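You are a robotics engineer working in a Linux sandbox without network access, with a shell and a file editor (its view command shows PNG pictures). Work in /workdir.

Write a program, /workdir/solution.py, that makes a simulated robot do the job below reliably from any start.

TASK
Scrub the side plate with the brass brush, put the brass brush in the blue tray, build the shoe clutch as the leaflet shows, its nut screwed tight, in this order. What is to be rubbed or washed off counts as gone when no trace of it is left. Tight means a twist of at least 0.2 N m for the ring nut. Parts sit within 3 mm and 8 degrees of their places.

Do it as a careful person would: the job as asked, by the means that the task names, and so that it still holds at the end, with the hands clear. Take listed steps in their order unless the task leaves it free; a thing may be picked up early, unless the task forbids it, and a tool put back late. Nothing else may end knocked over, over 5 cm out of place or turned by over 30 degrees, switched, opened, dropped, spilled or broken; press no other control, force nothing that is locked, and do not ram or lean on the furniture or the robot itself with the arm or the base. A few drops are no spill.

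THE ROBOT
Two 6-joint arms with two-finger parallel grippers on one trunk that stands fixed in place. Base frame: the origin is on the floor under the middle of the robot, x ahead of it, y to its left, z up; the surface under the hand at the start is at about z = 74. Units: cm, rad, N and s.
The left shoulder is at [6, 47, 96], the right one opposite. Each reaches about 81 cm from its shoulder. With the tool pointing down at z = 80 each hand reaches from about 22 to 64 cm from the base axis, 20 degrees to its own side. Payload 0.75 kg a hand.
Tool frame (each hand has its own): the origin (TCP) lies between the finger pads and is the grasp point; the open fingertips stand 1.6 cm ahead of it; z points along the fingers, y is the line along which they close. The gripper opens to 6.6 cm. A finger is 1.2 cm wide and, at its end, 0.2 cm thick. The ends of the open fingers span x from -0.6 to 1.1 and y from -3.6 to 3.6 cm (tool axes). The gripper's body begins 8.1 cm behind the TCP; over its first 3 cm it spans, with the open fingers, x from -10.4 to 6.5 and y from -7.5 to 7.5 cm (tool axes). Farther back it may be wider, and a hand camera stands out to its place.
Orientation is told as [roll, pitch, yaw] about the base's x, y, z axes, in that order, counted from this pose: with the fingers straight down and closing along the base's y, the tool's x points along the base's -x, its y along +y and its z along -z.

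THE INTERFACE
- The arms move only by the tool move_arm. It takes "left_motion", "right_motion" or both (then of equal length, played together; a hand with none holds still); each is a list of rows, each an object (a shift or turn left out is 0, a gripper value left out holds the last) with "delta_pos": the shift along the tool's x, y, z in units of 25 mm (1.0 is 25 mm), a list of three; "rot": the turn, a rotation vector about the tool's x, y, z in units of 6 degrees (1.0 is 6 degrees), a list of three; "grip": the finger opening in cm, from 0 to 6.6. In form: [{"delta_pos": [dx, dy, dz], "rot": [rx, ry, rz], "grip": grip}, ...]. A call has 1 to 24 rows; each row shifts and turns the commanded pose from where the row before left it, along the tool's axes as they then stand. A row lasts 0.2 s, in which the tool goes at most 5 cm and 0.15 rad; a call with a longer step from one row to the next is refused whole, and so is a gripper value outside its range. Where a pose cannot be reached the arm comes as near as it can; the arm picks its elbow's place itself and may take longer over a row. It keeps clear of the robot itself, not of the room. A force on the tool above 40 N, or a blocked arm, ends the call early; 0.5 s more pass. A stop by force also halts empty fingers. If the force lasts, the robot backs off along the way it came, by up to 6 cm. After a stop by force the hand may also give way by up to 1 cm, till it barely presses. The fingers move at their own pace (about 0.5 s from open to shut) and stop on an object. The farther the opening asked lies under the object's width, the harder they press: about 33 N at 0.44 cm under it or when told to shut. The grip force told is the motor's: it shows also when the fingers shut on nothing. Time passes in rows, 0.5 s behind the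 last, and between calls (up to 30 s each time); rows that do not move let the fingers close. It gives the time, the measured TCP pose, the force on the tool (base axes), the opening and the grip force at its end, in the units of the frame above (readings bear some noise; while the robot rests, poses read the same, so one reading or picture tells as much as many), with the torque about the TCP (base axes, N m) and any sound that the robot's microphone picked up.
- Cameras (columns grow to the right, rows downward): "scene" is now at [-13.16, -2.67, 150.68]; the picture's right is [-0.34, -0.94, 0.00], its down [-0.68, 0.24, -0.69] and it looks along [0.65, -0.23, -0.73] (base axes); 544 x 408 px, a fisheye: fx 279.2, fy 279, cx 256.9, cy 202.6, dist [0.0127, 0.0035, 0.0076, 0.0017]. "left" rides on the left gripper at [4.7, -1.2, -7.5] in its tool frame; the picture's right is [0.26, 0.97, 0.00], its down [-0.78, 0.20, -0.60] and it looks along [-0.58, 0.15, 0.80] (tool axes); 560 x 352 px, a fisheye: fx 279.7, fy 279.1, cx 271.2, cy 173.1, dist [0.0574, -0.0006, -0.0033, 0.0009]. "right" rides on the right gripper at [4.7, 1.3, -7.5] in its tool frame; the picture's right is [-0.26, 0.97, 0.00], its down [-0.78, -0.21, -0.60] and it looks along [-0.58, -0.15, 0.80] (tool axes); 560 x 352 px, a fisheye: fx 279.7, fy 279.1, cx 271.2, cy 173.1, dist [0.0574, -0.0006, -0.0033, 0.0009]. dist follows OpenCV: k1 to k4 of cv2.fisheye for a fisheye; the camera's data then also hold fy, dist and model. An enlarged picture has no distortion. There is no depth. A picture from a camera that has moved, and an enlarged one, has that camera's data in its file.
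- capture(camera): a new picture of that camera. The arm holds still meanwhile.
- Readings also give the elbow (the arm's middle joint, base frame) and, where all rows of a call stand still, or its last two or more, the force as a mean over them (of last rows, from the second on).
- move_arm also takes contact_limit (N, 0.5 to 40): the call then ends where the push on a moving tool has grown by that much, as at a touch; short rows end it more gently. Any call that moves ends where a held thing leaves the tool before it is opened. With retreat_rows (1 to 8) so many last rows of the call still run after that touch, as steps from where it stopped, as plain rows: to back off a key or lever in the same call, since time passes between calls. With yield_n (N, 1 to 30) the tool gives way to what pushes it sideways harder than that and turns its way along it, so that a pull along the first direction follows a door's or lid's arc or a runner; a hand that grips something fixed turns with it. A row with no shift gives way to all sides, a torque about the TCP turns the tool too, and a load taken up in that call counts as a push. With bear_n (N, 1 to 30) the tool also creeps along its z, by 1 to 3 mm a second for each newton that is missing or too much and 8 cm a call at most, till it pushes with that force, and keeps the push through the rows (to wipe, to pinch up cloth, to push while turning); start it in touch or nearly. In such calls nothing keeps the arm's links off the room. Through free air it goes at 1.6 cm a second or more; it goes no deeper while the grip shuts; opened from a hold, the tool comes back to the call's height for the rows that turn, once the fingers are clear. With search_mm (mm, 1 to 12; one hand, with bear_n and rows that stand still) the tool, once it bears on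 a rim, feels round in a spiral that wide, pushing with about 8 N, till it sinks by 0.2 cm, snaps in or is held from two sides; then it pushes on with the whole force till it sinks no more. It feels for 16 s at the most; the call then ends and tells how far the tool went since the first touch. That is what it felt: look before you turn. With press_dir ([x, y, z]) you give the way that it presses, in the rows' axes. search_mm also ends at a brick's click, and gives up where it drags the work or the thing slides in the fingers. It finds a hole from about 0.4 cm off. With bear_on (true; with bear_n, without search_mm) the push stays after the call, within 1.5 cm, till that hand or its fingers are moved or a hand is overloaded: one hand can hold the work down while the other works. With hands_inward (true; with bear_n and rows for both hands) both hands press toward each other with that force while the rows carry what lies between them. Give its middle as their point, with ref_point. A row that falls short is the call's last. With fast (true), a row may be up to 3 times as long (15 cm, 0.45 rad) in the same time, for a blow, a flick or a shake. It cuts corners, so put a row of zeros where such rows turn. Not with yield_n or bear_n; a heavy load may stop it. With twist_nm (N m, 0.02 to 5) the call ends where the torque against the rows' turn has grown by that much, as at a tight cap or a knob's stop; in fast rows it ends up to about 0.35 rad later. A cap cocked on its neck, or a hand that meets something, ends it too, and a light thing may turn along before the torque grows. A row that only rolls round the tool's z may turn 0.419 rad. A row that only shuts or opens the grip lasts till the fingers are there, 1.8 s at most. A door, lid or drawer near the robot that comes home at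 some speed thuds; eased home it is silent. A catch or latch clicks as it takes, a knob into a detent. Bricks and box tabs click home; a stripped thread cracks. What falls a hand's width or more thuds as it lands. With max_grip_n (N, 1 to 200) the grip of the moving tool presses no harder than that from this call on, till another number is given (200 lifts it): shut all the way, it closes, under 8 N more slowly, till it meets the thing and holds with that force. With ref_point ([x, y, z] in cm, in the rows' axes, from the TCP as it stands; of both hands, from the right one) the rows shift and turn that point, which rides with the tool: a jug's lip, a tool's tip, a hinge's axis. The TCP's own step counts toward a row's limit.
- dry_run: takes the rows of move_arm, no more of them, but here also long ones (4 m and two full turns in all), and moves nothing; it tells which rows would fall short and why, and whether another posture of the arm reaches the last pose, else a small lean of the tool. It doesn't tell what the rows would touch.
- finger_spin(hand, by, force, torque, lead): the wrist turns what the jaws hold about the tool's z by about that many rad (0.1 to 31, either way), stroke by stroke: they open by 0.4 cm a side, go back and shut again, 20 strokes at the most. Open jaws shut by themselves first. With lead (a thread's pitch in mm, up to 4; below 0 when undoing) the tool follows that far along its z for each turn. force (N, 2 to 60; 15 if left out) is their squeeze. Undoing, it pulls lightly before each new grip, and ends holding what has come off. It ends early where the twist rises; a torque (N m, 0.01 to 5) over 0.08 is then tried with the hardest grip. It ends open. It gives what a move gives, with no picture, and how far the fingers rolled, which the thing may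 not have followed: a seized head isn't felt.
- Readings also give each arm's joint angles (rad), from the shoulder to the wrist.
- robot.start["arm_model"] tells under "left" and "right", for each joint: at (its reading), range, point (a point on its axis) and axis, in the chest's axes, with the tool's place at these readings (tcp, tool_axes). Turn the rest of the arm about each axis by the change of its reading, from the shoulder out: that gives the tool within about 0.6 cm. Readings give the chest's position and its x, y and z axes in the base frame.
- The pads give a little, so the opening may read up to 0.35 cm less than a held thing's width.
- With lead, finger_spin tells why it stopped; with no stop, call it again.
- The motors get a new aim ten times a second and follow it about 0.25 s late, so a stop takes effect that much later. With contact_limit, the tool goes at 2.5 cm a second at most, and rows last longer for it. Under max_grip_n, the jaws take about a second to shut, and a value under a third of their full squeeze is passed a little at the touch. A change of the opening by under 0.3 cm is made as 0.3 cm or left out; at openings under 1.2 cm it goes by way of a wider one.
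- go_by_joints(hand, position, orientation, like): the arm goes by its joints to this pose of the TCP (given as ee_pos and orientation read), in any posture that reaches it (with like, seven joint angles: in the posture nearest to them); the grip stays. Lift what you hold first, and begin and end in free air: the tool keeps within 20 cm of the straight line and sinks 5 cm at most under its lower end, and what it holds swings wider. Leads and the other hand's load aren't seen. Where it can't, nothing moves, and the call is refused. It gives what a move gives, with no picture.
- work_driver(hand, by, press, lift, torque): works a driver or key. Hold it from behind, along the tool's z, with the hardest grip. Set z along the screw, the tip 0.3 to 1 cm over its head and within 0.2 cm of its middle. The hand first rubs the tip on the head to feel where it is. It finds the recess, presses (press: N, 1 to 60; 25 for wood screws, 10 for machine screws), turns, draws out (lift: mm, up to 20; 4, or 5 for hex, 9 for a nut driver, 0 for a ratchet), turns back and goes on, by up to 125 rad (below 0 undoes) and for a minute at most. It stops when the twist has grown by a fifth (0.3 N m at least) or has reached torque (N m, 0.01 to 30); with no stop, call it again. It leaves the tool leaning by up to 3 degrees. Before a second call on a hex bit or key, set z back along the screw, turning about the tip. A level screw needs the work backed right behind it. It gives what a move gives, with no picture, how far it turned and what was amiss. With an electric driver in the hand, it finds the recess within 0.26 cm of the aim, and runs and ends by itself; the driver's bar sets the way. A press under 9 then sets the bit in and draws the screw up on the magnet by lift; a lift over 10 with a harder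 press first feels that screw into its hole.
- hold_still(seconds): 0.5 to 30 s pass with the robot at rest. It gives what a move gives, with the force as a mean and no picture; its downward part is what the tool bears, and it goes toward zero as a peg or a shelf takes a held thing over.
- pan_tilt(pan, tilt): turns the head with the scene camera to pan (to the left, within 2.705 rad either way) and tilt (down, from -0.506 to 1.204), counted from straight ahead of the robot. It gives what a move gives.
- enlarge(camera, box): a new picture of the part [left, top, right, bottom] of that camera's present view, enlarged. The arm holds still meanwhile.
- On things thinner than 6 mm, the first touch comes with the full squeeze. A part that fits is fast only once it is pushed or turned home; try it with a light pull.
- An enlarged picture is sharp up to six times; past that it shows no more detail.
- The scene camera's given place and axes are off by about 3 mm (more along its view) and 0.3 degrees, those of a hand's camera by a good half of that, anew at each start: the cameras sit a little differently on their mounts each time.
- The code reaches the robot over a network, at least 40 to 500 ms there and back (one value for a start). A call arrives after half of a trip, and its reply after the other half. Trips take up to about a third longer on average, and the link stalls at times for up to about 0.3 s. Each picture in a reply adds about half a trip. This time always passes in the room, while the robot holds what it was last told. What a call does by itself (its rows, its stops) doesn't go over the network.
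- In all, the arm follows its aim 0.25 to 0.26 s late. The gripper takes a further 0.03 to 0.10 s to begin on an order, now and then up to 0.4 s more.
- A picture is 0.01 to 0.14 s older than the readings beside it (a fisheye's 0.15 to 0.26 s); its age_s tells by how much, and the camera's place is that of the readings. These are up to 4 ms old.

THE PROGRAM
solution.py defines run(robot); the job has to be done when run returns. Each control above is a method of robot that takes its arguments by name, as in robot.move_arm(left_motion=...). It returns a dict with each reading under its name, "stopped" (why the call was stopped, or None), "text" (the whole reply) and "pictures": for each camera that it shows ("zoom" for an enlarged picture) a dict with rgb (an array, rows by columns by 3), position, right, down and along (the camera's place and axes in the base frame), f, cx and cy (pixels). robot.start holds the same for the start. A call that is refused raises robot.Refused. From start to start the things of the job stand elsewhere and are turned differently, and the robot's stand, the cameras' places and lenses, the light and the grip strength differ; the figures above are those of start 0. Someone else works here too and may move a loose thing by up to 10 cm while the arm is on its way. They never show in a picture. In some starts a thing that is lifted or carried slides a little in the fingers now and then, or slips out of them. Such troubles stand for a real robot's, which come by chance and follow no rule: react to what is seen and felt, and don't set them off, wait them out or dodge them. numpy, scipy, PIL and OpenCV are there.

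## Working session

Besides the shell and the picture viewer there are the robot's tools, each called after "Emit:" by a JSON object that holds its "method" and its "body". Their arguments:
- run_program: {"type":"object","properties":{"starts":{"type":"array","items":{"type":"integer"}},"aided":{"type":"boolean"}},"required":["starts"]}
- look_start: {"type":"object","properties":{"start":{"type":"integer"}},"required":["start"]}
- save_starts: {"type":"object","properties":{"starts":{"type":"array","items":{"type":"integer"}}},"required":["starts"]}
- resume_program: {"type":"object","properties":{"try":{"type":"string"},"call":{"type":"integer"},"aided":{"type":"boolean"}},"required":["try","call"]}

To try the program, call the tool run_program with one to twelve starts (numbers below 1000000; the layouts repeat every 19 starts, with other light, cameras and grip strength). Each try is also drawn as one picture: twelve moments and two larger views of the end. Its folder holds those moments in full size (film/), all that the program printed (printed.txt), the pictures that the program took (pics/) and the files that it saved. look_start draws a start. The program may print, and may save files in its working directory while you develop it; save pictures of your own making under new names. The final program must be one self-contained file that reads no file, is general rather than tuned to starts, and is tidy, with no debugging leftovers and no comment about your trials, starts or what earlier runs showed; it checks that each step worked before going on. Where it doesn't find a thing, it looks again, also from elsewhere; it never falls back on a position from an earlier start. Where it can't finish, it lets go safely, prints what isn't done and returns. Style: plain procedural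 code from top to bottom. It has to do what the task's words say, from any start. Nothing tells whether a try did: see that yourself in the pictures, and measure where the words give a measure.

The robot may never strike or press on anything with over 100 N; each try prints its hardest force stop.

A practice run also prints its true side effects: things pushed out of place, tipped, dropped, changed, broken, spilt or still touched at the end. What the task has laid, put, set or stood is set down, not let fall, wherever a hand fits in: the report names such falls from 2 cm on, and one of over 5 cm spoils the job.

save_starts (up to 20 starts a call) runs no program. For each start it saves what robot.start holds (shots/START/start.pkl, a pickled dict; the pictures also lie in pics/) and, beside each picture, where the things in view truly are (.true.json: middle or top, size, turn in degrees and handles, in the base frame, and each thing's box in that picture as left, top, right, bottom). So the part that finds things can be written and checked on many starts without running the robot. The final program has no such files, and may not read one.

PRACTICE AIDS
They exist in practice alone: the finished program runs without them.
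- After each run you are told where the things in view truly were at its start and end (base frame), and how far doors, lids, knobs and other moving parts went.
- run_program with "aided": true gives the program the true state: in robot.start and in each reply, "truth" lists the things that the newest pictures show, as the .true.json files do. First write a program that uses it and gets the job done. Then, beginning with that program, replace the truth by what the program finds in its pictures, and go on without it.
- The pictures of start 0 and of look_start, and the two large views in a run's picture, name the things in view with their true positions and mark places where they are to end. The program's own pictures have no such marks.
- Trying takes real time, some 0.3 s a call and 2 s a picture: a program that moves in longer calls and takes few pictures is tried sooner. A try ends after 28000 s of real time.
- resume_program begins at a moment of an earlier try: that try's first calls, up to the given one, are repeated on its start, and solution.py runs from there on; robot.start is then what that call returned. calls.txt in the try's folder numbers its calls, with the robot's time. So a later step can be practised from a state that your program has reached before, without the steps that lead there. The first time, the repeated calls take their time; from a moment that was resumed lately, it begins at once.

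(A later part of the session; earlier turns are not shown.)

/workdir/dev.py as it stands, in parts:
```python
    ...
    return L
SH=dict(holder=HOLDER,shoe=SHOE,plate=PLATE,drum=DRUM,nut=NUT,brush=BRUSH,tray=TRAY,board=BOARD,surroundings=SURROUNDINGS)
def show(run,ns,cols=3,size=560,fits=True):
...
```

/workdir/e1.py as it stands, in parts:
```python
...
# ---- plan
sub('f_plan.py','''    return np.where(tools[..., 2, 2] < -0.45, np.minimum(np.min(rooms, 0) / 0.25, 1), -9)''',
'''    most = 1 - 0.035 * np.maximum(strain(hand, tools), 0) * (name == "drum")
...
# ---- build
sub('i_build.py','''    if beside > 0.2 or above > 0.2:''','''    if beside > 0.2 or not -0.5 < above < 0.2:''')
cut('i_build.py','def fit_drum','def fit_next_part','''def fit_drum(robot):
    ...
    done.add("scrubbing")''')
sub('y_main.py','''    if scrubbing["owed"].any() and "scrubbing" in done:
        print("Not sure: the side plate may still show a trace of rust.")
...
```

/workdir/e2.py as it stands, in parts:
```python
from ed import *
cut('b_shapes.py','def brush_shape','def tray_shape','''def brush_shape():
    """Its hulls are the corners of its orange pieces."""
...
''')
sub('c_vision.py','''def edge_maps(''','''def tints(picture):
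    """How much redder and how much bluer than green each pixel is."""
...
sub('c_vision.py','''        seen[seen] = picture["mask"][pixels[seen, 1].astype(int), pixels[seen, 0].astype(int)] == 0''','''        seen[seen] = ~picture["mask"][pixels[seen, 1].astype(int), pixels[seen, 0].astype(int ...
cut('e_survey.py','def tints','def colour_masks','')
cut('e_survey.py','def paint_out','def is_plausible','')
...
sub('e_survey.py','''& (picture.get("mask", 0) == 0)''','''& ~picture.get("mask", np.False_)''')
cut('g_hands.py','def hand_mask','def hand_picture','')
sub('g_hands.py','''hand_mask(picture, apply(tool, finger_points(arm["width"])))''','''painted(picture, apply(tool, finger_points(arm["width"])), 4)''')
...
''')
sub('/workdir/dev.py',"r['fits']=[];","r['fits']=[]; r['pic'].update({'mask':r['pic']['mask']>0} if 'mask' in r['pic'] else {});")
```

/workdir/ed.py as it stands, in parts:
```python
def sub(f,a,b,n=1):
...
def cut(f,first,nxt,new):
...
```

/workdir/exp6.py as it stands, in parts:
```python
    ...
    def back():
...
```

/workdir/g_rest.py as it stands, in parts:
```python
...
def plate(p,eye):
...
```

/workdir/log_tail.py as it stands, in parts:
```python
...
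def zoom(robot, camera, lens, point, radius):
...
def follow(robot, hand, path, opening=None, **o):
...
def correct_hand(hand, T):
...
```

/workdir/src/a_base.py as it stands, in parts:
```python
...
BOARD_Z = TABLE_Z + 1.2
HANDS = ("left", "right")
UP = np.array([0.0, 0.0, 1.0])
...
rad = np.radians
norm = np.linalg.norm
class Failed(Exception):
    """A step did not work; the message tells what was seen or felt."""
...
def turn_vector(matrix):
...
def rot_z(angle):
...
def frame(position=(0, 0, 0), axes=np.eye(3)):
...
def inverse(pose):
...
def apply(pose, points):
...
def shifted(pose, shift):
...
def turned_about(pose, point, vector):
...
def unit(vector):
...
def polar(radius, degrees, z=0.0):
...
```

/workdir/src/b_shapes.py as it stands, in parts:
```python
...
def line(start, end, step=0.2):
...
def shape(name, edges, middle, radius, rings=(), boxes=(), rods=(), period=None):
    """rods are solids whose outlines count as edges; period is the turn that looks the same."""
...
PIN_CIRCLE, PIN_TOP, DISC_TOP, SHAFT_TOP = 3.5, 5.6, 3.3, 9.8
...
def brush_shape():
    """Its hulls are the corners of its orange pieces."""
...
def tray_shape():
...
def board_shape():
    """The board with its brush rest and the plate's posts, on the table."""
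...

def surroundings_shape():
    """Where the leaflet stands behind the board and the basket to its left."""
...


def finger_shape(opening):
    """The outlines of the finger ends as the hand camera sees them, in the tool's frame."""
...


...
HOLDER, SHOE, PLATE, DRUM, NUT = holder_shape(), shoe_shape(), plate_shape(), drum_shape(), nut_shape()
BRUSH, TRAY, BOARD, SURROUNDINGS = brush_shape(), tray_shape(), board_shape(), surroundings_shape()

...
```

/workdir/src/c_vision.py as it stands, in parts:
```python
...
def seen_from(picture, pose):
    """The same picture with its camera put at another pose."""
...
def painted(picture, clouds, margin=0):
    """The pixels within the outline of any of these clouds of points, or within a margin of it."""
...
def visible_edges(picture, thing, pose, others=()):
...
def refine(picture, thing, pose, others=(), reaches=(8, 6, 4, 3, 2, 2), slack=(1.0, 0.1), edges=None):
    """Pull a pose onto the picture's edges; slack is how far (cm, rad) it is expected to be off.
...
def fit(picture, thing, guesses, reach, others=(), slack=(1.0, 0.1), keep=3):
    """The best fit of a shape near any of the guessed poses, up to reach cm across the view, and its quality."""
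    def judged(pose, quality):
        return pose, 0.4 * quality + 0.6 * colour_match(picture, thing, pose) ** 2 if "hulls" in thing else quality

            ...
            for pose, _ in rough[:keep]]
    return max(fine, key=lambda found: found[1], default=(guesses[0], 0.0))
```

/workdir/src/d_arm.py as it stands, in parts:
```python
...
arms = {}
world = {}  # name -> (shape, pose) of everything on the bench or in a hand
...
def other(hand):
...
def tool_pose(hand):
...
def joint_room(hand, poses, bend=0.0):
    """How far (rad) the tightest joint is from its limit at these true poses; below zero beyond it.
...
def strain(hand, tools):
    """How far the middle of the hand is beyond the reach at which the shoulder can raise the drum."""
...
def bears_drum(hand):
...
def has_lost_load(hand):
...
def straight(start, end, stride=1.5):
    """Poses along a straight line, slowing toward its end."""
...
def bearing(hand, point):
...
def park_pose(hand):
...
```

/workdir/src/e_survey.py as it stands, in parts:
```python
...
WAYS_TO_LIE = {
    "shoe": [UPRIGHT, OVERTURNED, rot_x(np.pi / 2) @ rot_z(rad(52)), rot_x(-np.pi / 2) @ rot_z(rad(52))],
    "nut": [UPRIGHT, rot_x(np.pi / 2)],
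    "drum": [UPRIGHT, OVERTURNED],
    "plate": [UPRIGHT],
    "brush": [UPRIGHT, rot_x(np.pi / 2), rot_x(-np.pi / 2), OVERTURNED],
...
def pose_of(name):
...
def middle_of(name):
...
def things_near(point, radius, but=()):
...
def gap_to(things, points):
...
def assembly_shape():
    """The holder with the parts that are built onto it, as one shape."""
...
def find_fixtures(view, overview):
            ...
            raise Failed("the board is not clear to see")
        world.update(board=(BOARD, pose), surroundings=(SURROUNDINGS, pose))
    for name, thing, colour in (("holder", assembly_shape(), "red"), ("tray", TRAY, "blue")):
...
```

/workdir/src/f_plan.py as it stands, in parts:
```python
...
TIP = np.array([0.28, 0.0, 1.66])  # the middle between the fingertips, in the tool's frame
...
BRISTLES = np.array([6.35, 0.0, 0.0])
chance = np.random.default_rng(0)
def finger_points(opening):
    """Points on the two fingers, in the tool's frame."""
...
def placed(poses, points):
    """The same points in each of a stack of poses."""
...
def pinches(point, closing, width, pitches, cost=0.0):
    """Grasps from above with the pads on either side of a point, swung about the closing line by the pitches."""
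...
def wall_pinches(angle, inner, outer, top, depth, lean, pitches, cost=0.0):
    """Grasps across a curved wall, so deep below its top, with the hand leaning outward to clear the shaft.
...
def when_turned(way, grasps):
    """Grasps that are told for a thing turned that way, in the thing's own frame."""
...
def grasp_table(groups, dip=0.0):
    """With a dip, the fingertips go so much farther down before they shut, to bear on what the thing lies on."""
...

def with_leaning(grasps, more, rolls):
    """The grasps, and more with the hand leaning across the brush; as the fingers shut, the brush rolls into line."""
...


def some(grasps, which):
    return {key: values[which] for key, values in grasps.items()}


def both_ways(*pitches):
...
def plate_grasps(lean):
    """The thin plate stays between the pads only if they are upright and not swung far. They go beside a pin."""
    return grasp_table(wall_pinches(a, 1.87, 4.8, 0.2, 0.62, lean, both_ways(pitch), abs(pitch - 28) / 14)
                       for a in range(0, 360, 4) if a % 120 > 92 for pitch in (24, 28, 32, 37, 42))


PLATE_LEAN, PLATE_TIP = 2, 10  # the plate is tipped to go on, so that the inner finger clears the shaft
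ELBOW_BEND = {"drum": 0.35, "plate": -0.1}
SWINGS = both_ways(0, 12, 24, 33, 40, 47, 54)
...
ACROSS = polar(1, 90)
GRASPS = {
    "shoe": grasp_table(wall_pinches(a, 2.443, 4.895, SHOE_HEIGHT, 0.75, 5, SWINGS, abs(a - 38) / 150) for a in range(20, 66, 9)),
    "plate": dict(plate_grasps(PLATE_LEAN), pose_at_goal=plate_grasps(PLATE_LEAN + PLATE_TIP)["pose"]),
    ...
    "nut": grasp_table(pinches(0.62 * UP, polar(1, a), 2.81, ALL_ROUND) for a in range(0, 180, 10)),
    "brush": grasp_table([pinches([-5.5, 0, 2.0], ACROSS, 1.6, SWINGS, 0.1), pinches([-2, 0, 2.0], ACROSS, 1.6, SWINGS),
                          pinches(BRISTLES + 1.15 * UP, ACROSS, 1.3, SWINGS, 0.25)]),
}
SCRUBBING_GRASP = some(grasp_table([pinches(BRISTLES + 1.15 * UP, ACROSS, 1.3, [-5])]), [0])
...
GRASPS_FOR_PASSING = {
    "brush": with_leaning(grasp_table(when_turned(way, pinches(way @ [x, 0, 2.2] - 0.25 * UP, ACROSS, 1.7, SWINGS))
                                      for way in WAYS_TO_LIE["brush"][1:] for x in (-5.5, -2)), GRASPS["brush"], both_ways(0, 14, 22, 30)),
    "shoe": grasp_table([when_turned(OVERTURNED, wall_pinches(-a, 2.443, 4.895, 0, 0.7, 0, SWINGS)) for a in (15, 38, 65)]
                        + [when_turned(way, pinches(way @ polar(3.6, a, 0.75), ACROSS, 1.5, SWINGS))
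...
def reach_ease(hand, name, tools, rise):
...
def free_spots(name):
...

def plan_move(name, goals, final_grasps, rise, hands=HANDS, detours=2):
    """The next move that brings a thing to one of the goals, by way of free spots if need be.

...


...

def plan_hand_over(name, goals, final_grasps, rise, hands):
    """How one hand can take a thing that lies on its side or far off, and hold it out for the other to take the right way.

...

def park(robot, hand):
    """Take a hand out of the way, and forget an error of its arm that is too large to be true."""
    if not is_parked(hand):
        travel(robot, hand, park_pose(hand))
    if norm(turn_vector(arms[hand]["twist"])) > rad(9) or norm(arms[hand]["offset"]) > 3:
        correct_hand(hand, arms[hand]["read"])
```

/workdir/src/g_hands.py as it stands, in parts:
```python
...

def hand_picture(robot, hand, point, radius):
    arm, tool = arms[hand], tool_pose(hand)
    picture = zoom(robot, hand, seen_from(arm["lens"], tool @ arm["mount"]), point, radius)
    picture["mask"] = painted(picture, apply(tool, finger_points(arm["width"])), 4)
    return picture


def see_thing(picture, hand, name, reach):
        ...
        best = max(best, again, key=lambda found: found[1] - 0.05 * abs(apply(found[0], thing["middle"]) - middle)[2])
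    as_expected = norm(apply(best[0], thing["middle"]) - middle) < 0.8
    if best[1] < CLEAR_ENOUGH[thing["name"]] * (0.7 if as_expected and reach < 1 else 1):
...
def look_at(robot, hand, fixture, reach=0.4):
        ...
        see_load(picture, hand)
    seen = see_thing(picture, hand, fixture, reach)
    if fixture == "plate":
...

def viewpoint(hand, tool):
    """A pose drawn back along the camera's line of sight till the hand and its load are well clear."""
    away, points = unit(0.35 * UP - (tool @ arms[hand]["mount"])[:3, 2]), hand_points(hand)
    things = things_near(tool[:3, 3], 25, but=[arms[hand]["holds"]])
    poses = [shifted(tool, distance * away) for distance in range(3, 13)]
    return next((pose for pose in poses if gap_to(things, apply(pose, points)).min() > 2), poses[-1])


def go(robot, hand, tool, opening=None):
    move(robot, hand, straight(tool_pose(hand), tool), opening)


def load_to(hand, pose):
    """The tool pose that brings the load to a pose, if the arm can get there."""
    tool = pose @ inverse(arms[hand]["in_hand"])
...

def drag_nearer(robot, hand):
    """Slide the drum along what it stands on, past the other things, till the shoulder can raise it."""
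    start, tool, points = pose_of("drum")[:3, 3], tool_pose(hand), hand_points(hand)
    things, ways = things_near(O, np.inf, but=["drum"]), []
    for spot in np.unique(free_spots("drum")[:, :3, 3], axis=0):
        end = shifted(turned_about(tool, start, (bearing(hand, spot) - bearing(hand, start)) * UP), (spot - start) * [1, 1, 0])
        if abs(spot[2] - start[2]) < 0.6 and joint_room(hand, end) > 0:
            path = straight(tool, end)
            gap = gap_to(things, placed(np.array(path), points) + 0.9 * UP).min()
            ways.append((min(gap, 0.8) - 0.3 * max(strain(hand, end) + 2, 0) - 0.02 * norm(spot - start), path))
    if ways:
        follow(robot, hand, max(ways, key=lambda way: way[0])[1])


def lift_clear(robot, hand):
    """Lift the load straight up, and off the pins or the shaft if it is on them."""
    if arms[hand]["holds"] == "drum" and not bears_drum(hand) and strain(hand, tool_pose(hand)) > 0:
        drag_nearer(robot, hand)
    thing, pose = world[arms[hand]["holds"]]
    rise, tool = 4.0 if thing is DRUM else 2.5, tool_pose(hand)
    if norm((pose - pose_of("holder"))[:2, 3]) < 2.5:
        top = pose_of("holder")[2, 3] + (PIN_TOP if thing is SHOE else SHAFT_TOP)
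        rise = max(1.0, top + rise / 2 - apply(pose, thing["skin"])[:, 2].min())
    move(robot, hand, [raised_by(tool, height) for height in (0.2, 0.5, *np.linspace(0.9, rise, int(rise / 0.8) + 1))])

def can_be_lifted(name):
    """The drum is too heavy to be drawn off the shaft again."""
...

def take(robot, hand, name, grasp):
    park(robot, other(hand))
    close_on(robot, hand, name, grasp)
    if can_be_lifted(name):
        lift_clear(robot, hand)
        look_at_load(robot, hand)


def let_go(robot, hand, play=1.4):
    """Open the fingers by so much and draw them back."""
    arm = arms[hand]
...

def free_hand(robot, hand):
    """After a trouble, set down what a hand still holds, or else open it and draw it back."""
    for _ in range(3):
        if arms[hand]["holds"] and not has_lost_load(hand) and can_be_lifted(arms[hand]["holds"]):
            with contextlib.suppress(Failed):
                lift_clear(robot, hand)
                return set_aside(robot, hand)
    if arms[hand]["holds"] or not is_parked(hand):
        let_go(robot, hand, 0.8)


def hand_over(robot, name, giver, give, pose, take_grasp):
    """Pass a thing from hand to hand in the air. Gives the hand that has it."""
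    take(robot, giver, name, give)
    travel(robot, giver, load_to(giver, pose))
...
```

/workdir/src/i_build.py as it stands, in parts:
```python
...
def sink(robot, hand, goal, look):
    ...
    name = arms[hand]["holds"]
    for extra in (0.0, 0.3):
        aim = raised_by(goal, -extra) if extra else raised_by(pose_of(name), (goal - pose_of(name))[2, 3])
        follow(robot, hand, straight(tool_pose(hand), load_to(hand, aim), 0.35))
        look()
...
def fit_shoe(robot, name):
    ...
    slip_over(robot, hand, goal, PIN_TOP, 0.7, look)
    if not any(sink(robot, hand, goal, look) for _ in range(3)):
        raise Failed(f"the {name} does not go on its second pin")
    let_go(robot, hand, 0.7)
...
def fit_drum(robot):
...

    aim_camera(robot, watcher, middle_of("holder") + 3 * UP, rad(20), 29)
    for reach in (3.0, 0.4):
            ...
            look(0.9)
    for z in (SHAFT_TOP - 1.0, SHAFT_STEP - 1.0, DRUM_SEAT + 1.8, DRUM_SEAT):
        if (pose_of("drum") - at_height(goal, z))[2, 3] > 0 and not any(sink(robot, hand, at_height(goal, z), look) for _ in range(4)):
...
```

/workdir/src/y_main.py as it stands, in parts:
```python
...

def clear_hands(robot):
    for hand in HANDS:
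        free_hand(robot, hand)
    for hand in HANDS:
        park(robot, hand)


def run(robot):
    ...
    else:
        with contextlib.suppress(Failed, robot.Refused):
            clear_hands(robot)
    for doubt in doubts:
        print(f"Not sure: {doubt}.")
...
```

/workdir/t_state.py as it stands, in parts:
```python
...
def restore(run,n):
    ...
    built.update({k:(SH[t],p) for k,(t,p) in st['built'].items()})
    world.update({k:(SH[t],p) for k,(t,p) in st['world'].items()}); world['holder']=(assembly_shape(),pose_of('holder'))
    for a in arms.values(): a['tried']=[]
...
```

```bash
cd /workdir; cat > e3.py <<'EOF'
from ed import *
# ---- 1 trunk, drum order, clear_hands
cut('b_shapes.py','def surroundings_shape','def finger_shape','''def surroundings_shape(board):
    """Where the leaflet stands behind the board, the basket to its left and the robot's trunk before it."""
    boxes = [((19.5, -70, -2), (60, 70, 27)), ((3, 27.5, -2), (60, 70, 12)), ((-60, -70, -2), (17 - board[0, 3], 70, 87 - BOARD_Z))]
    return shape("surroundings", [line(O, UP)], O, 99.0, boxes=boxes)


''')
sub('b_shapes.py','BRUSH, TRAY, BOARD, SURROUNDINGS = brush_shape(), tray_shape(), board_shape(), surroundings_shape()',
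 '''BRUSH, TRAY, BOARD = brush_shape(), tray_shape(), board_shape()
PLATE_PIECES = np.array([[polar(r, a + b, 0.2) for r in (1.87, 4.8) for b in (0, 15)] for a in range(0, 360, 15)])''')
sub('e_survey.py','surroundings=(SURROUNDINGS, pose)','surroundings=(surroundings_shape(pose), pose)')
sub('/workdir/dev.py',',surroundings=SURROUNDINGS',',surroundings=surroundings_shape(frame((47.8,0,BOARD_Z)))')
sub('/workdir/t_state.py',"world['holder']=(assembly_shape(),pose_of('holder'))","world['holder']=(assembly_shape(),pose_of('holder')); world['surroundings']=(surroundings_shape(pose_of('board')),pose_of('board'))")
cut('i_build.py','    aim_camera(robot, watcher, middle_of("holder") + 3 * UP','    for z in (SHAFT_TOP - 1.0','''    stations = [] if is_on_shaft("drum") else [(0.7, 3.0), (0.2, 2.0), (0, 1.2), (0, 0.6)]
    if stations:
        travel(robot, hand, over_shaft(2.5, 4.0))
    aim_camera(robot, watcher, middle_of("holder") + 3 * UP, rad(20), 29)
    for reach in (3.0, 0.4):
        look_at(robot, watcher, "holder", reach)
    look(2.5 if stations else 1.0)
    for short, height in stations:
        go(robot, hand, over_shaft(short, height))
        look(0.9)
''')
cut('y_main.py','def clear_hands','def run','''def clear_hands(robot):
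    for action, hand in itertools.product((free_hand, park), HANDS):
        with contextlib.suppress(Failed, robot.Refused):
            action(robot, hand)


''')
sub('y_main.py','''        with contextlib.suppress(Failed, robot.Refused):
            clear_hands(robot)
''','''        clear_hands(robot)
''')
# ---- 2 planner, 4 drum strain at spots
cut('f_plan.py','def plan_move','def plan_hand_over','''def worth(ease):
    """A lack of room counts thrice."""
    return np.minimum(ease, 3 * ease)


def plan_move(name, goals, final_grasps, rise, hands=HANDS, detours=2):
    """The next move that brings a thing to one of the goals, by way of free spots if need be.

    Gives (merit, hand, grasp, pose to bring it to, whether that is a goal)."""
    finals = goal_options(name, goals, final_grasps, rise, hands)
    plans = [(-9, None, None, None, False)]
    for hand, (ease, goal) in finals.items():
        usable = np.flatnonzero(ease > -0.3)
        grasps, there = some(final_grasps, usable), ease[usable]
        here = grasp_ease(hand, name, pose_of(name), grasps)
        merits = worth(np.minimum(here, there)) + 0.45 * (here >= np.minimum(there, 0)) - grasps["cost"]
        plans += [(merits[k], hand, some(grasps, k), goals[goal[usable[k]]], True) for k in np.argsort(-merits)[:1]]
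    if max(plan[0] for plan in plans) < (0.0 if name == "plate" else 0.95):
        plans += plans_by_spot(name, finals, final_grasps, detours)
    return max(plans, key=lambda plan: plan[0])


def plans_by_spot(name, finals, final_grasps, detours):
    """Moves that set a thing down where one of the final grasps can take it and raise it again."""
    spots, grasps = free_spots(name), FLAT_PLATE_GRASPS if name == "plate" else GRASPS[world[name][0]["name"]]
    if not len(spots):
        return []

    def best_few(hand, table, ease, per_strain=0.0):
        return [(hand, table, k, np.minimum(ease[k], 1 - per_strain * strain(hand, spots @ table["pose"][k])))
                for k in np.argsort(table["cost"] - ease)[:24] if ease[k] > -0.2]

    def best_at_spots(options):
        merits = np.array([worth(np.minimum(ease, reach_ease(hand, name, spots @ table["pose"][k], 2.0))) - table["cost"][k]
                           for hand, table, k, ease in options])
        return merits.max(0), [options[k] for k in merits.argmax(0)]

    def merit_at(s, hand, table, k, ease):
        return worth(min(ease[s], grasp_ease(hand, name, spots[s], some(table, [k]))[0])) - table["cost"][k]

    firsts = [o for hand in HANDS for o in best_few(hand, grasps, grasp_ease(hand, name, pose_of(name), grasps))]
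    seconds = [o for hand, (ease, _) in finals.items() for o in best_few(hand, final_grasps, ease, 0.25 * (name == "drum"))]
    if not (firsts and seconds):
        return []
    (first_merit, first), (second_merit, second) = best_at_spots(firsts), best_at_spots(seconds)
    way = 0.002 * norm(spots[:, :3, 3] - pose_of(name)[:3, 3], axis=1)
    plans = []
    for s in np.argsort(way - np.minimum(first_merit, second_merit) - 0.2 * (first_merit + second_merit))[:60]:
        merits, (hand, table, k, _) = (merit_at(s, *first[s]), merit_at(s, *second[s])), first[s]
        plans.append((min(merits) + 0.1 * min(np.ptp(merits), 1) - way[s], hand, some(table, k), spots[s], False))
    if detours > 1 and max(plan[0] for plan in plans) < 0.3:
        good = [s for s in np.argsort(-second_merit)[:300:10] if merit_at(s, *second[s]) > 0.4]
        if good:
            merit, hand, grasp, spot, _ = plan_move(name, spots[good], grasps, 2.0, HANDS, 1)
            plans.append((min(merit, 1) - 0.4, hand, grasp, spot, False))
    return plans


''')
# ---- 3 brush grasps, 6 plate grasps
sub('f_plan.py','''    "brush": grasp_table([pinches([-5.5, 0, 2.0], ACROSS, 1.6, SWINGS, 0.1), pinches([-2, 0, 2.0], ACROSS, 1.6, SWINGS),
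                          pinches(BRISTLES + 1.15 * UP, ACROSS, 1.3, SWINGS, 0.25)]),
''','''    "brush": grasp_table(pinches([x, 0, z], ACROSS, width, SWINGS, cost) for x, z, width, cost in
                         ((-5.5, 2.0, 1.6, 0.1), (-2, 2.0, 1.6, 0), (1.5, 0.9, 1.05, 0.1), (3.5, 0.9, 1.2, 0.15), (6.35, 0.8, 1.3, 0.25))),
''')
cut('f_plan.py','def with_leaning','def some','''def with_leaning(grasps, rolls):
    """The grasps with the hand leaning across the brush by each of the rolls; as the fingers shut, the brush rolls into line."""
    tables = []
    for roll in rolls:
        poses = [turned_about(pose, apply(pose, TIP) + 0.2 * UP, [rad(roll), 0, 0]) for pose in grasps["pose"]]
        tables.append(dict(grasps, pose=np.array(poses), cost=grasps["cost"] + abs(roll) / 100))
    return joined(*tables)


def joined(*tables):
    return {key: np.concatenate([table[key] for table in tables]) for key in tables[0]}


''')
sub('f_plan.py','''    "brush": with_leaning(grasp_table(when_turned(way, pinches(way @ [x, 0, 2.2] - 0.25 * UP, ACROSS, 1.7, SWINGS))
                                      for way in WAYS_TO_LIE["brush"][1:] for x in (-5.5, -2)), GRASPS["brush"], both_ways(0, 14, 22, 30)),
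''','''    "brush": joined(with_leaning(GRASPS["brush"], both_ways(0, 14, 22, 30)),
                    with_leaning(grasp_table(when_turned(way, pinches(way @ [x, 0, 2.2] - 0.25 * UP, ACROSS, 1.7, SWINGS))
                                             for way in WAYS_TO_LIE["brush"][1:] for x in (-5.5, -2)), both_ways(0, 14, 24))),
''')
sub('f_plan.py','''    """The thin plate stays between the pads only if they are upright and not swung far. They go beside a pin."""
    return grasp_table(wall_pinches(a, 1.87, 4.8, 0.2, 0.62, lean, both_ways(pitch), abs(pitch - 28) / 14)
                       for a in range(0, 360, 4) if a % 120 > 92 for pitch in (24, 28, 32, 37, 42))
''','''    """The thin plate stays between the pads only if they are upright and not swung far.

    They go beside a pin, with the camera on top, from where it sees past the plate."""
    grasps = grasp_table(wall_pinches(a, 1.87, 4.8, 0.2, 0.62, lean, both_ways(pitch), abs(pitch - 28) / 14)
                         for a in range(0, 360, 4) if a % 120 > 92 for pitch in (24, 28, 32, 37, 42))
    return some(grasps, grasps["pose"][:, 2, 0] < 0)
''')
# ---- 5 stale offset
cut('f_plan.py','def park(',None,'''def park(robot, hand):
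    """Take a hand out of the way. Its error holds only in part for the next place, and not at all if too large to be true."""
    arm = arms[hand]
    if not is_parked(hand):
        travel(robot, hand, park_pose(hand))
        arm["offset"] = 0.75 * arm["offset"]
    if norm(turn_vector(arm["twist"])) > rad(12) or norm(arm["offset"]) > 3:
        correct_hand(hand, arm["read"])

''')
sub('g_hands.py','''    as_expected = norm(''','''    if best[1] < CLEAR_ENOUGH[thing["name"]] and reach >= 2 and "hulls" not in thing:
        guesses = [shifted(turned_about(pose, middle, chance.normal(0, 0.08, 3)), chance.normal(0, 1.5, 3)) for _ in range(80)]
        again = fit(picture, thing, guesses, reach, others, slack, 10)
        best = again if again[1] > 0.6 else best
    as_expected = norm(''')
# ---- 6 plate in hand
sub('g_hands.py','''def hand_picture(robot, hand, point, radius):
    arm, tool = arms[hand], tool_pose(hand)
    picture = zoom(robot, hand, seen_from(arm["lens"], tool @ arm["mount"]), point, radius)
    picture["mask"] = painted(picture, apply(tool, finger_points(arm["width"])), 4)
    return picture
''','''def hand_camera(hand):
    return seen_from(arms[hand]["lens"], tool_pose(hand) @ arms[hand]["mount"])


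def behind_fingers(picture, hand):
    return dict(picture, mask=painted(picture, apply(tool_pose(hand), finger_points(arms[hand]["width"])), 4))


def behind_load(picture, hand):
    """The picture without what a held plate covers, which is too thin to stop a line of sight by its shape."""
    pieces = apply(pose_of("plate"), PLATE_PIECES) if arms[hand]["holds"] == "plate" else []
    return dict(picture, mask=picture["mask"] | painted(picture, pieces, 2))


def hand_picture(robot, hand, point, radius):
    return behind_fingers(zoom(robot, hand, hand_camera(hand), point, radius), hand)
''')
sub('g_hands.py','seen = see_thing(picture, hand, fixture, reach)','seen = see_thing(behind_load(picture, hand), hand, fixture, reach)')
cut('g_hands.py','def viewpoint','def go(','''def viewpoint(hand, tool):
    """A pose drawn back till the hand and its load are well clear, and to the side if the load hides the holder."""
    arm, points = arms[hand], hand_points(hand)
    away, things = unit(0.35 * UP - (tool @ arm["mount"])[:3, 2]), things_near(tool[:3, 3], 25, but=[arm["holds"]])
    view, choices = behind_load(behind_fingers(hand_camera(hand), hand), hand), []
    for aside in itertools.product(range(-6, 7, 3), range(-6, 7, 3), [0]):
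        poses = [shifted(tool, distance * away + aside) for distance in range(3, 13)]
        pose = next((pose for pose in poses if gap_to(things, apply(pose, points)).min() > 2), poses[-1])
        shown, hidden = (len(visible_edges(seen_from(camera, pose @ arm["mount"]), *world["holder"])) for camera in (view, arm["lens"]))
        choices.append((shown / max(hidden, 1) - 0.03 * norm(aside) + 5 * min(joint_room(hand, pose), 0), pose))
    return max(choices, key=lambda choice: choice[0])[1]


'''.replace('shown, hidden','shown, at_most').replace('max(hidden, 1)','max(at_most, 1)'))
sub('c_vision.py','''    return max(fine, key=lambda found: found[1], default=(guesses[0], 0.0))
''','''    best = max(fine, key=lambda found: found[1], default=(guesses[0], 0.0))
    if thing is PLATE:
        spins = [refine(picture, thing, best[0] @ frame(axes=rot_z(rad(a))), others, (6, 4, 3, 2, 2), slack) for a in (-12, -8, -4, 4, 8, 12)]
        best = max(best, *spins, key=lambda found: found[1] - 0.03 * (found is not best))
    return best
''')
sub('c_vision.py','''up to reach cm across the view, and its quality."""''','''up to reach cm across the view, and its quality.

    The plate's holes are too small to draw the fit to them from far, so it is tried at several yaws."""''')
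# ---- 7 shoe
sub('i_build.py','''    for extra in (0.0, 0.3):
        aim = raised_by(goal, -extra) if extra else raised_by(pose_of(name), (goal - pose_of(name))[2, 3])
''','''    for harder in (False, True):
        above = (pose_of(name) - goal)[2, 3]
        aim = raised_by(goal, max(above - 0.9, -0.3)) if harder else raised_by(pose_of(name), -above)
''')
sub('i_build.py','''    if not any(sink(robot, hand, goal, look) for _ in range(3)):
''','''    if not any(sink(robot, hand, goal, look) or tries and misfit(name, goal)[0] < 0.12 for tries in range(3)):
''')
# ---- 4 drum lifting
cut('g_hands.py','def drag_nearer','    thing, pose = world[arms[hand]["holds"]]\n    rise','''def drag_nearer(robot, hand):
    """Slide the drum along what it stands on, past the other things, till the shoulder can raise it."""
    start, tool, points = pose_of("drum")[:3, 3], tool_pose(hand), hand_points(hand)
    things, heading, ways = things_near(O, np.inf, but=["drum"]), bearing(hand, start), []
    for distance, angle in itertools.product(range(2, 17, 2), range(-75, 76, 15)):
        spot = start - polar(distance, np.degrees(heading) + angle)
        end = shifted(turned_about(tool, start, (bearing(hand, spot) - heading) * UP), spot - start)
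        x, y, z = apply(inverse(pose_of("board")), spot)
        if (x > -17 if z < -0.6 else abs(x) < 13 and abs(y) < 23) and joint_room(hand, end) > 0:
            path = straight(tool, end)
            gap = gap_to(things, placed(np.array(path), points) + 0.9 * UP).min()
            ways.append((3 * min(gap, 0.8) - 0.3 * max(strain(hand, end) + 2, 0) - 0.02 * distance, path))
    if ways:
        follow(robot, hand, max(ways, key=lambda way: way[0])[1])
    if strain(hand, tool_pose(hand)) > 3:
        raise Failed(f"the drum stands too far out for the {hand} arm to raise it")


def lift_clear(robot, hand):
    """Lift the load straight up, and off the pins or the shaft if it is on them."""
    if arms[hand]["holds"] == "drum" and not bears_drum(hand) and strain(hand, tool_pose(hand)) > 0:
        drag_nearer(robot, hand)
''')
cut('g_hands.py','def free_hand','def hand_over','''def free_hand(robot, hand):
    """After a trouble, set down what a hand still holds, or else open it and draw it back."""
    arm = arms[hand]
    for _ in range(3):
        stands = arm["holds"] == "drum" and (is_on_shaft("drum") or (tool_pose(hand) - arm["taken_at"])[2, 3] < 0.8 and not bears_drum(hand))
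        if arm["holds"] and not has_lost_load(hand) and not stands:
            with contextlib.suppress(Failed):
                lift_clear(robot, hand)
                return set_aside(robot, hand)
    if arm["holds"] or not is_parked(hand):
        let_go(robot, hand, 0.8)


''')
cut('g_hands.py','def can_be_lifted','def let_go','''def take(robot, hand, name, grasp):
    """Grasp a thing and lift it; the drum is too heavy to be drawn off the shaft again."""
    park(robot, other(hand))
    close_on(robot, hand, name, grasp)
    if not (name == "drum" and is_on_shaft(name)):
        lift_clear(robot, hand)
        look_at_load(robot, hand)


''')
EOF
python3 e3.py && python3 build.py log_tail.py && grep -n "can_be_lifted\|SURROUNDINGS" src/*.py; (python3 t_plan.py 0 1 2 3 4 5 6 7 8 > /tmp/p1.txt 2>&1 & python3 t_plan.py 9 10 11 12 14 15 18 13 16 17 > /tmp/p2.txt 2>&1; wait); cat /tmp/p1.txt /tmp/p2.txt | cut -c1-330
```

```text
2278 lines
0 11s shoe 1: r 0.80 p4>5 via(37,-12), l 1.24 p47>47 | shoe 2: r 0.95 p41>40 | shoe 3: r 0.81 p14>5 via(31,-14), r 1.25 p47>47 | plate: l 1.39 p28>28 | drum: r 0.69 p60>60 | nut: l 1.36 p34>33
1 9s shoe 1: r 0.60 p13>13 via(40,-7), l 1.01 p40>40 | shoe 2: r 1.29 p40>40 | shoe 3: r 0.87 p22f>13f via(38,-23), r 1.35 p40>40 | plate: l 1.00 p28>28 | drum: r 1.10 p51>60 | nut: l 1.16 p45>47
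2 10s shoe 1: r 0.80 p4>5 via(37,-12), l 1.24 p40>40 | shoe 2: r 1.15 p40>40 | shoe 3: r 1.13 p46>47 | plate: l 1.39 p28>28 | drum: r 0.62 p60>60 | nut: l 1.38 p32>33
3 13s shoe 1: r 0.82 p15f>5 via(37,-9), l 1.29 p40>40 | shoe 2: r 0.89 p33>33 via(42,-6), l 1.35 p40>40 | shoe 3: r 0.80 p24>5 via(38,-11), l 1.24 p47>47 | plate: l 1.39 p28>28 | drum: r 0.57 p54>54 via(40,-3), l 1.23 p54>54 | nut: r 0.68 p53>54
4 11s shoe 1: r 0.83 p14>13 via(39,-7), l 1.27 p40>40 | shoe 2: r 0.78 p5>5 via(41,-10), l 1.23 p40>40 | shoe 3: r 0.75 p32>33 via(35,-21), r 1.19 p47>47 | plate: l 1.39 p28>28 | drum: r 0.63 p60>60 | nut: l 1.35 p41>40
5 11s shoe 1: r 0.84 p5>5 via(35,-12), l 1.29 p40>40 | shoe 2: r 1.23 p41>40 | shoe 3: r 0.90 p19>5 via(27,-26), r 1.35 p40>40 | plate: l 1.39 p28>28 | drum: r 1.22 p54>54 | nut: l 1.29 p32>33
6 7s shoe 1: r -0.05 p5>5 via(39,-18), l 0.35 p54>54 | shoe 2: r 1.32 p40>40 | shoe 3: r 1.29 p40>40 | plate: r 0.77 p28>28 | drum: r 1.06 p60>60 | nut: l 0.42 p52>54
7 11s shoe 1: r 0.34 p15>5 via(38,-16), l 0.75 p47>47 | shoe 2: r 0.85 p5>5 via(43,-17), r 1.29 p40>40 | shoe 3: r 1.29 p40>40 | plate: r 1.28 p28>28 | drum: r 1.19 p54>54 | nut: l 0.89 p52>54
8 9s shoe 1: r 0.83 p6>5 via(36,-12), l 1.28 p40>40 | shoe 2: r 0.84 p48>47 | shoe 3: r 1.14 p39>40 | plate: l 1.39 p28>28 | drum: r 0.70 p60>60 | nut: l 1.35 p39>40
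9 12s shoe 1: r 0.19 p6>5 via(35,-19), l 0.56 p47>47 | shoe 2: r 0.94 p41>40 | shoe 3: r 0.84 p5>5 via(38,-12), r 1.29 p40>40 | plate: r 1.36 p28>28 | drum: r 1.20 p54>54 | nut: r 1.00 p39>40
10 12s shoe 1: r 0.87 p4>5 via(35,-10), l 1.33 p40>40 | shoe 2: r 1.20 p41>40 | shoe 3: r 0.84 p40>40 | plate: l 1.39 p28>28 | drum: r 0.67 p60>60 | nut: l 1.35 p38>40
11 8s shoe 1: r 0.63 p12>13 via(38,-14), l 1.06 p40>40 | shoe 2: r 1.12 p34f>33f | shoe 3: r 1.35 p25>40 | plate: l 1.04 p28>28 | drum: r 1.09 p52>60 | nut: l 1.20 p45>47
12 10s shoe 1: r 0.79 p21>5 via(37,-12), l 1.25 p47>47 | shoe 2: r 0.81 p33f>33f | shoe 3: r 1.20 p47>47 | plate: l 1.39 p28>28 | drum: r 0.64 p60>60 | nut: l 1.36 p31>33
14 9s shoe 1: r 0.55 p21f>5 via(38,-14), l 0.99 p40>40 | shoe 2: r 0.85 p12>13 via(45,-16), r 1.29 p40>40 | shoe 3: r 0.90 p4>5 via(32,-21), r 1.35 p40>40 | plate: l 0.97 p28>28 | drum: r 1.08 p60>60 | nut: l 1.11 p38>50f
15 10s shoe 1: r 0.87 p25>24 via(43,-7), l 1.35 p40>40 | shoe 2: r 0.78 p4>5 via(44,-7), l 1.23 p40>40 | shoe 3: r 0.71 p46>47 via(46,2), l 1.22 p40>40 | plate: l 1.39 p28>28 | drum: r 0.06 p61>60 via(46,2), l 1.15 p60>60 | nut: l 1.38 p32>33
18 8s shoe 1: r 0.61 p40>40 via(42,-10), l 1.08 p47>47 | shoe 2: r 0.81 p45>54 | shoe 3: r 0.76 p38>54 | plate: l 1.00 p28>28 | drum: r 0.32 p61>60 | nut: l 1.19 p45>47
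Traceback (most recent call last):
  File "/workdir/t_plan.py", line 29, in <module>
    load(i); H=pose_of('holder'); t0=time.time(); out=[]; world.pop('brush')
    ~~~~^^^
  File "/workdir/t_plan.py", line 9, in load
    f=sorted(glob.glob(f'runs/00[67]_start{i}/log.pkl'))[-1]; pics=[e.get('pic',e) for e in pickle.load(open(f,'rb'))]
      ~~~~~~~~~~~~~~~~~~~~~~~~~~~~~~~~~~~~~~~~~~~~~~~~~~^^^^
IndexError: list index out of range
```

```bash
cd /workdir; for r in 44 55 47 38; do echo "== $r"; grep -E "FAILED STEP|OK |> plan_move|> plan_hand" runs/014_start$r/log.txt | cut -c1-130 | head -22; done; cat t_bchain.py; cat t_l9.py
```

```text
== 44
[13 7]    -> plan_move right merit 0.33 p14>p7 to [ 43.27 -16.54  74.76] yaw 105 goal False cpu0.4
[13 7]    -> plan_move right merit -0.07 p14>p7 to [ 43.27 -16.54  74.76] yaw 105 goal False cpu0.8
[30 35]    -> plan_move left merit 0.36 p42>p42 to [42.14 23.24 73.56] yaw -165 goal False cpu0.4
[46 61]    -> plan_move left merit 1.44 p11>p5 to [43.89  5.2  77.3 ] yaw 90 goal True cpu0.0
[155 264] OK scrub_plate
[164 280] OK stow_brush
[171 287]    -> plan_move right merit 1.35 p39>p40 to [59.41 -7.3  79.1 ] yaw 120 goal True cpu0.2
[173 293] FAILED STEP fit_next_part Failed('the shoe 1 is not where it was seen')
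[181 299]    -> plan_move right merit 1.35 p39>p40 to [59.41 -7.3  79.1 ] yaw 120 goal True cpu0.2
[207 329] OK fit_next_part
[213 333]    -> plan_move right merit 0.86 p6>p5 to [ 53.85 -27.93  75.2 ] yaw 165 goal False cpu0.9
[232 355]    -> plan_move right merit 1.29 p40>p40 to [59.42 -7.31 79.1 ] yaw -120 goal True cpu0.1
[265 395] OK fit_next_part
[272 399]    -> plan_move right merit -0.07 p4>p5 to [ 38.22 -18.75  75.2 ] yaw -0 goal False cpu0.9
[291 420]    -> plan_move right merit -0.06 p5>p5 to [ 38.22 -18.75  75.2 ] yaw -0 goal False cpu0.9
[306 436]    -> plan_move right merit -0.06 p5>p5 to [ 38.22 -18.75  75.2 ] yaw -0 goal False cpu0.8
[322 456]    -> plan_move right merit -0.06 p24>p24 to [ 38.22 -18.75  75.2 ] yaw -0 goal False cpu0.8
[337 472] FAILED STEP fit_next_part Failed('the shoe 3 was set down and taken again to no avail')
[346 477]    -> plan_move right merit -0.06 p23>p24 to [ 38.22 -18.75  75.2 ] yaw -0 goal False cpu0.8
[361 496]    -> plan_move right merit -0.08 p47>p47 to [ 38.22 -18.75  75.2 ] yaw -0 goal False cpu0.8
[377 518]    -> plan_move right merit -0.08 p47>p47 to [ 38.22 -18.75  75.2 ] yaw -0 goal False cpu0.8
[393 539]    -> plan_move right merit -0.08 p24f>p24f to [ 38.22 -18.75  75.2 ] yaw -0 goal False cpu0.9
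== 55
[13 6]    -> plan_move left merit 0.90 p24>p29 to [40.56 31.08 73.56] yaw -150 goal False cpu0.5
[29 35]    -> plan_move left merit 1.45 p10>p5 to [40.09 12.62 77.35] yaw 0 goal True cpu0.0
[119 198] OK scrub_plate
[128 212] OK stow_brush
[137 218]    -> plan_move right merit 1.26 p48>p47 to [57.71 -1.91 79.1 ] yaw 120 goal True cpu0.2
[169 252] OK fit_next_part
[176 255]    -> plan_move right merit 1.12 p54>p40 to [57.79 -1.88 79.1 ] yaw -120 goal True cpu0.1
[205 289] OK fit_next_part
[212 292]    -> plan_move left merit 1.16 p21>p21 to [57.63 20.21 75.65] yaw 180 goal True cpu0.1
[231 314] OK stow_brush
[238 316]    -> plan_move right merit 0.43 p5>p5 to [ 36.28 -15.13  75.2 ] yaw -15 goal False cpu0.9
[253 338]    -> plan_move left merit 0.76 p47>p47 to [57.79 -1.89 79.1 ] yaw 0 goal True cpu1.1
[284 374] OK fit_next_part
[290 378]    -> plan_move left merit 0.07 p0>p0 to [42.46 12.77 76.6 ] yaw 75 goal False cpu0.9
[306 398]    -> plan_move left merit 0.07 p0>p0 to [42.46 12.77 76.6 ] yaw 75 goal False cpu0.9
[322 413]    -> plan_move left merit 0.07 p0>p0 to [42.46 12.77 76.6 ] yaw 75 goal False cpu0.8
[338 433]    -> plan_move left merit 0.07 p0>p0 to [42.46 12.77 76.6 ] yaw 75 goal False cpu0.8
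[355 454] FAILED STEP fit_next_part Failed('the plate was set down and taken again to no avail')
[363 460]    -> plan_move left merit 0.06 p0>p0 to [42.46 12.77 76.6 ] yaw 45 goal False cpu0.8
[379 479]    -> plan_move left merit 0.06 p0>p0 to [42.46 12.77 76.6 ] yaw 45 goal False cpu0.8
[395 494]    -> plan_move left merit 0.06 p0>p0 to [42.46 12.77 76.6 ] yaw 45 goal False cpu0.8
[416 518]    -> plan_move left merit 0.06 p0>p0 to [42.46 12.77 76.6 ] yaw 45 goal False cpu0.8
== 47
[12 7]    -> plan_move right merit -1.20 p33>p41 to [ 44.61 -29.16  74.76] yaw 165 goal False cpu0.4
[12 7]    -> plan_move right merit -1.22 p33>p41 to [ 44.61 -29.16  74.76] yaw 165 goal False cpu0.7
[12 7]    -> plan_hand_over merit 0.59 right at [39.76  5.84 84.45] goal False cpu1.5
[26 34] FAILED STEP scrub_plate Failed('the brush has slipped out of the right hand')
[37 40]    -> plan_move none cpu0.2
[37 40]    -> plan_hand_over merit -9.00  cpu0.2
[37 40] FAILED STEP scrub_plate Failed('no hand can take the brush where it is to go')
[44 40]    -> plan_move none cpu0.2
[44 40]    -> plan_hand_over merit -9.00  cpu0.2
[44 40] FAILED STEP scrub_plate Failed('no hand can take the brush where it is to go')
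[51 40]    -> plan_move none cpu0.2
[51 40]    -> plan_hand_over merit -9.00  cpu0.2
[51 40] FAILED STEP scrub_plate Failed('no hand can take the brush where it is to go')
[58 40]    -> plan_move none cpu0.2
[58 40]    -> plan_hand_over merit -9.00  cpu0.2
[58 40] FAILED STEP scrub_plate Failed('no hand can take the brush where it is to go')
[65 40]    -> plan_move none cpu0.2
[65 40]    -> plan_hand_over merit -9.00  cpu0.2
[65 40] FAILED STEP scrub_plate Failed('no hand can take the brush where it is to go')
[72 40]    -> plan_move none cpu0.2
[72 40]    -> plan_hand_over merit -9.00  cpu0.2
[72 40] FAILED STEP scrub_plate Failed('no hand can take the brush where it is to go')
== 38
[15 6]    -> plan_move left merit 0.89 p3>p5 to [36.01 35.88 73.56] yaw -150 goal False cpu0.5
[27 28] FAILED STEP scrub_plate Failed('the brush has slipped out of the left hand')
[40 33]    -> plan_move left merit 1.38 p8>p5 to [35.42 17.27 77.3 ] yaw 0 goal True cpu0.0
[134 212] OK scrub_plate
[143 226] OK stow_brush
[153 233]    -> plan_move right merit 0.89 p47>p47 to [53.04  2.74 79.1 ] yaw 120 goal True cpu1.1
[179 269] OK fit_next_part
[187 273]    -> plan_move right merit 1.32 p47>p47 to [53.07  2.74 79.1 ] yaw -120 goal True cpu0.2
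[216 310] OK fit_next_part
[223 314]    -> plan_move right merit 0.81 p14>p5 to [31.39 -9.48 75.2 ] yaw -30 goal False cpu1.1
[240 336]    -> plan_move left merit 1.22 p40>p40 to [53.07  2.73 79.1 ] yaw -0 goal True cpu0.1
[243 344] FAILED STEP fit_next_part Failed('the shoe 3 is not where it was seen')
[252 351]    -> plan_move left merit 1.14 p33f>p33f to [53.07  2.72 79.1 ] yaw -0 goal True cpu0.1
[276 380] OK fit_next_part
[282 385]    -> plan_move left merit 1.39 p28>p28 to [53.09  2.75 86.  ] yaw -0 goal True cpu0.6
[310 422] OK fit_next_part
[316 425]    -> plan_move right merit 0.60 p40>p40 to [39.66 -9.03 75.2 ] yaw 90 goal False cpu2.4
[333 456]    -> plan_move left merit 1.03 p60>p60 to [53.07  2.72 78.6 ] yaw 50 goal True cpu2.0
[343 476] FAILED STEP fit_next_part Failed('the left arm did not get through: stopped in row 9 (left hand): the force on the tool 
[357 493]    -> plan_move left merit 0.96 p54>p54 to [53.08  2.72 78.6 ] yaw 9 goal True cpu2.1
[370 513] FAILED STEP fit_next_part Failed('the left arm did not get through: stopped in row 9 (left hand): the force on the tool 
[385 533]    -> plan_move left merit 1.01 p54f>p54f to [53.08  2.72 78.6 ] yaw -40 goal True cpu1.9
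from dev import *
import os,dev
def setstate(s):
    world.clear(); built.clear()
    for n,(t,p) in s['world'].items(): world[n]=(SH[t],p)
    for h in HANDS: arms[h]=dict(s['arms'][h])
ims=[]
for run in sys.argv[1:]:
    L=looks(run); seqs=[]; prev=-9
    for n,r in L.items():
        h=r['camera']
        if h!='scene' and r['state']['arms'][h]['holds'] is None and r['fits'] and all(f[0]=='brush' for f in r['fits']):
            if n-prev>2: seqs.append([])
            seqs[-1].append(n); prev=n
    for seq in seqs[:3]:
        out=[]
        for j,n in enumerate(seq):
            r=L[n]; h=r['camera']; setstate(r['state']); a=arms[h]; old=a['offset'][2]
            if j: a.update(keep); world['brush']=(BRUSH,B)
            pic=seen_from(r['pic'],tool_pose(h)@a['mount']); qs=[]; f0=dev.fit
            def spy(*x,**k):
                res=f0(*x,**k); qs.append(res[1]); return res
            dev.fit=spy
            try: seen=see_thing(pic,h,'brush',2.5 if j==0 else .7 if j==1 else .5)
            except Failed: out.append(f'FAIL{max(qs):.2f}'); break
            finally: dev.fit=f0
            tw=np.degrees(turn_vector(inverse(pose_of('brush'))@seen)).round(0)
            if j in (0,len(seq)-1): ims.append(label(overlay(pic,[(BRUSH,seen)]),f'{run[4:]} {n} q{max(qs):.2f}'))
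            if hand_with('brush'): correct_hand(h,pose_of('brush')@inverse(seen)@tool_pose(h))
            else:
                th=apply(seen,BRUSH['middle'])[2]-middle_of('brush')[2]; world['brush']=(BRUSH,raised_by(seen,-th)); correct_hand(h,raised_by(tool_pose(h),-th))
            keep=dict(offset=a['offset'],twist=a['twist']); B=pose_of('brush')
            tip=apply(inverse(B)@tool_pose(h),TIP)
            out.append(f"q{max(qs):.2f} z{a['offset'][2]:.2f}"+(f' r{tw}' if j==0 else ''))
        print(run[4:],seq[0],h[0],'HO' if hand_with('brush') else '',' | '.join(out),'tip',tip,flush=True)
pickle.dump(ims,open(f'/tmp/ims_{sys.argv[1]}.pkl','wb'))
import sys; sys.argv=['x']
from t_plan import *
load(9)
print({n:middle_of(n).round(1).tolist() for n in world})
S=free_spots('brush'); print(len(S)); 
from collections import Counter
print(Counter(tuple(apply(s,BRUSH['middle'])[:2].round(0)) for s in S))
m,h,g=best_grasp('brush',LEANING_BRUSH_GRASPS); G=grasp_table([[(g['held'],1.3,0)]])
r=reach_ease(h,'brush',S@g['held'],3.0)
for s in np.argsort(-r)[:10]: print(apply(S[s],BRUSH['middle']),np.degrees(yaw_of(S[s])).round(),r[s],grasp_ease(h,'brush',S[s],G),grasp_ease('left','brush',S[s],SCRUBBING_GRASP))
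```

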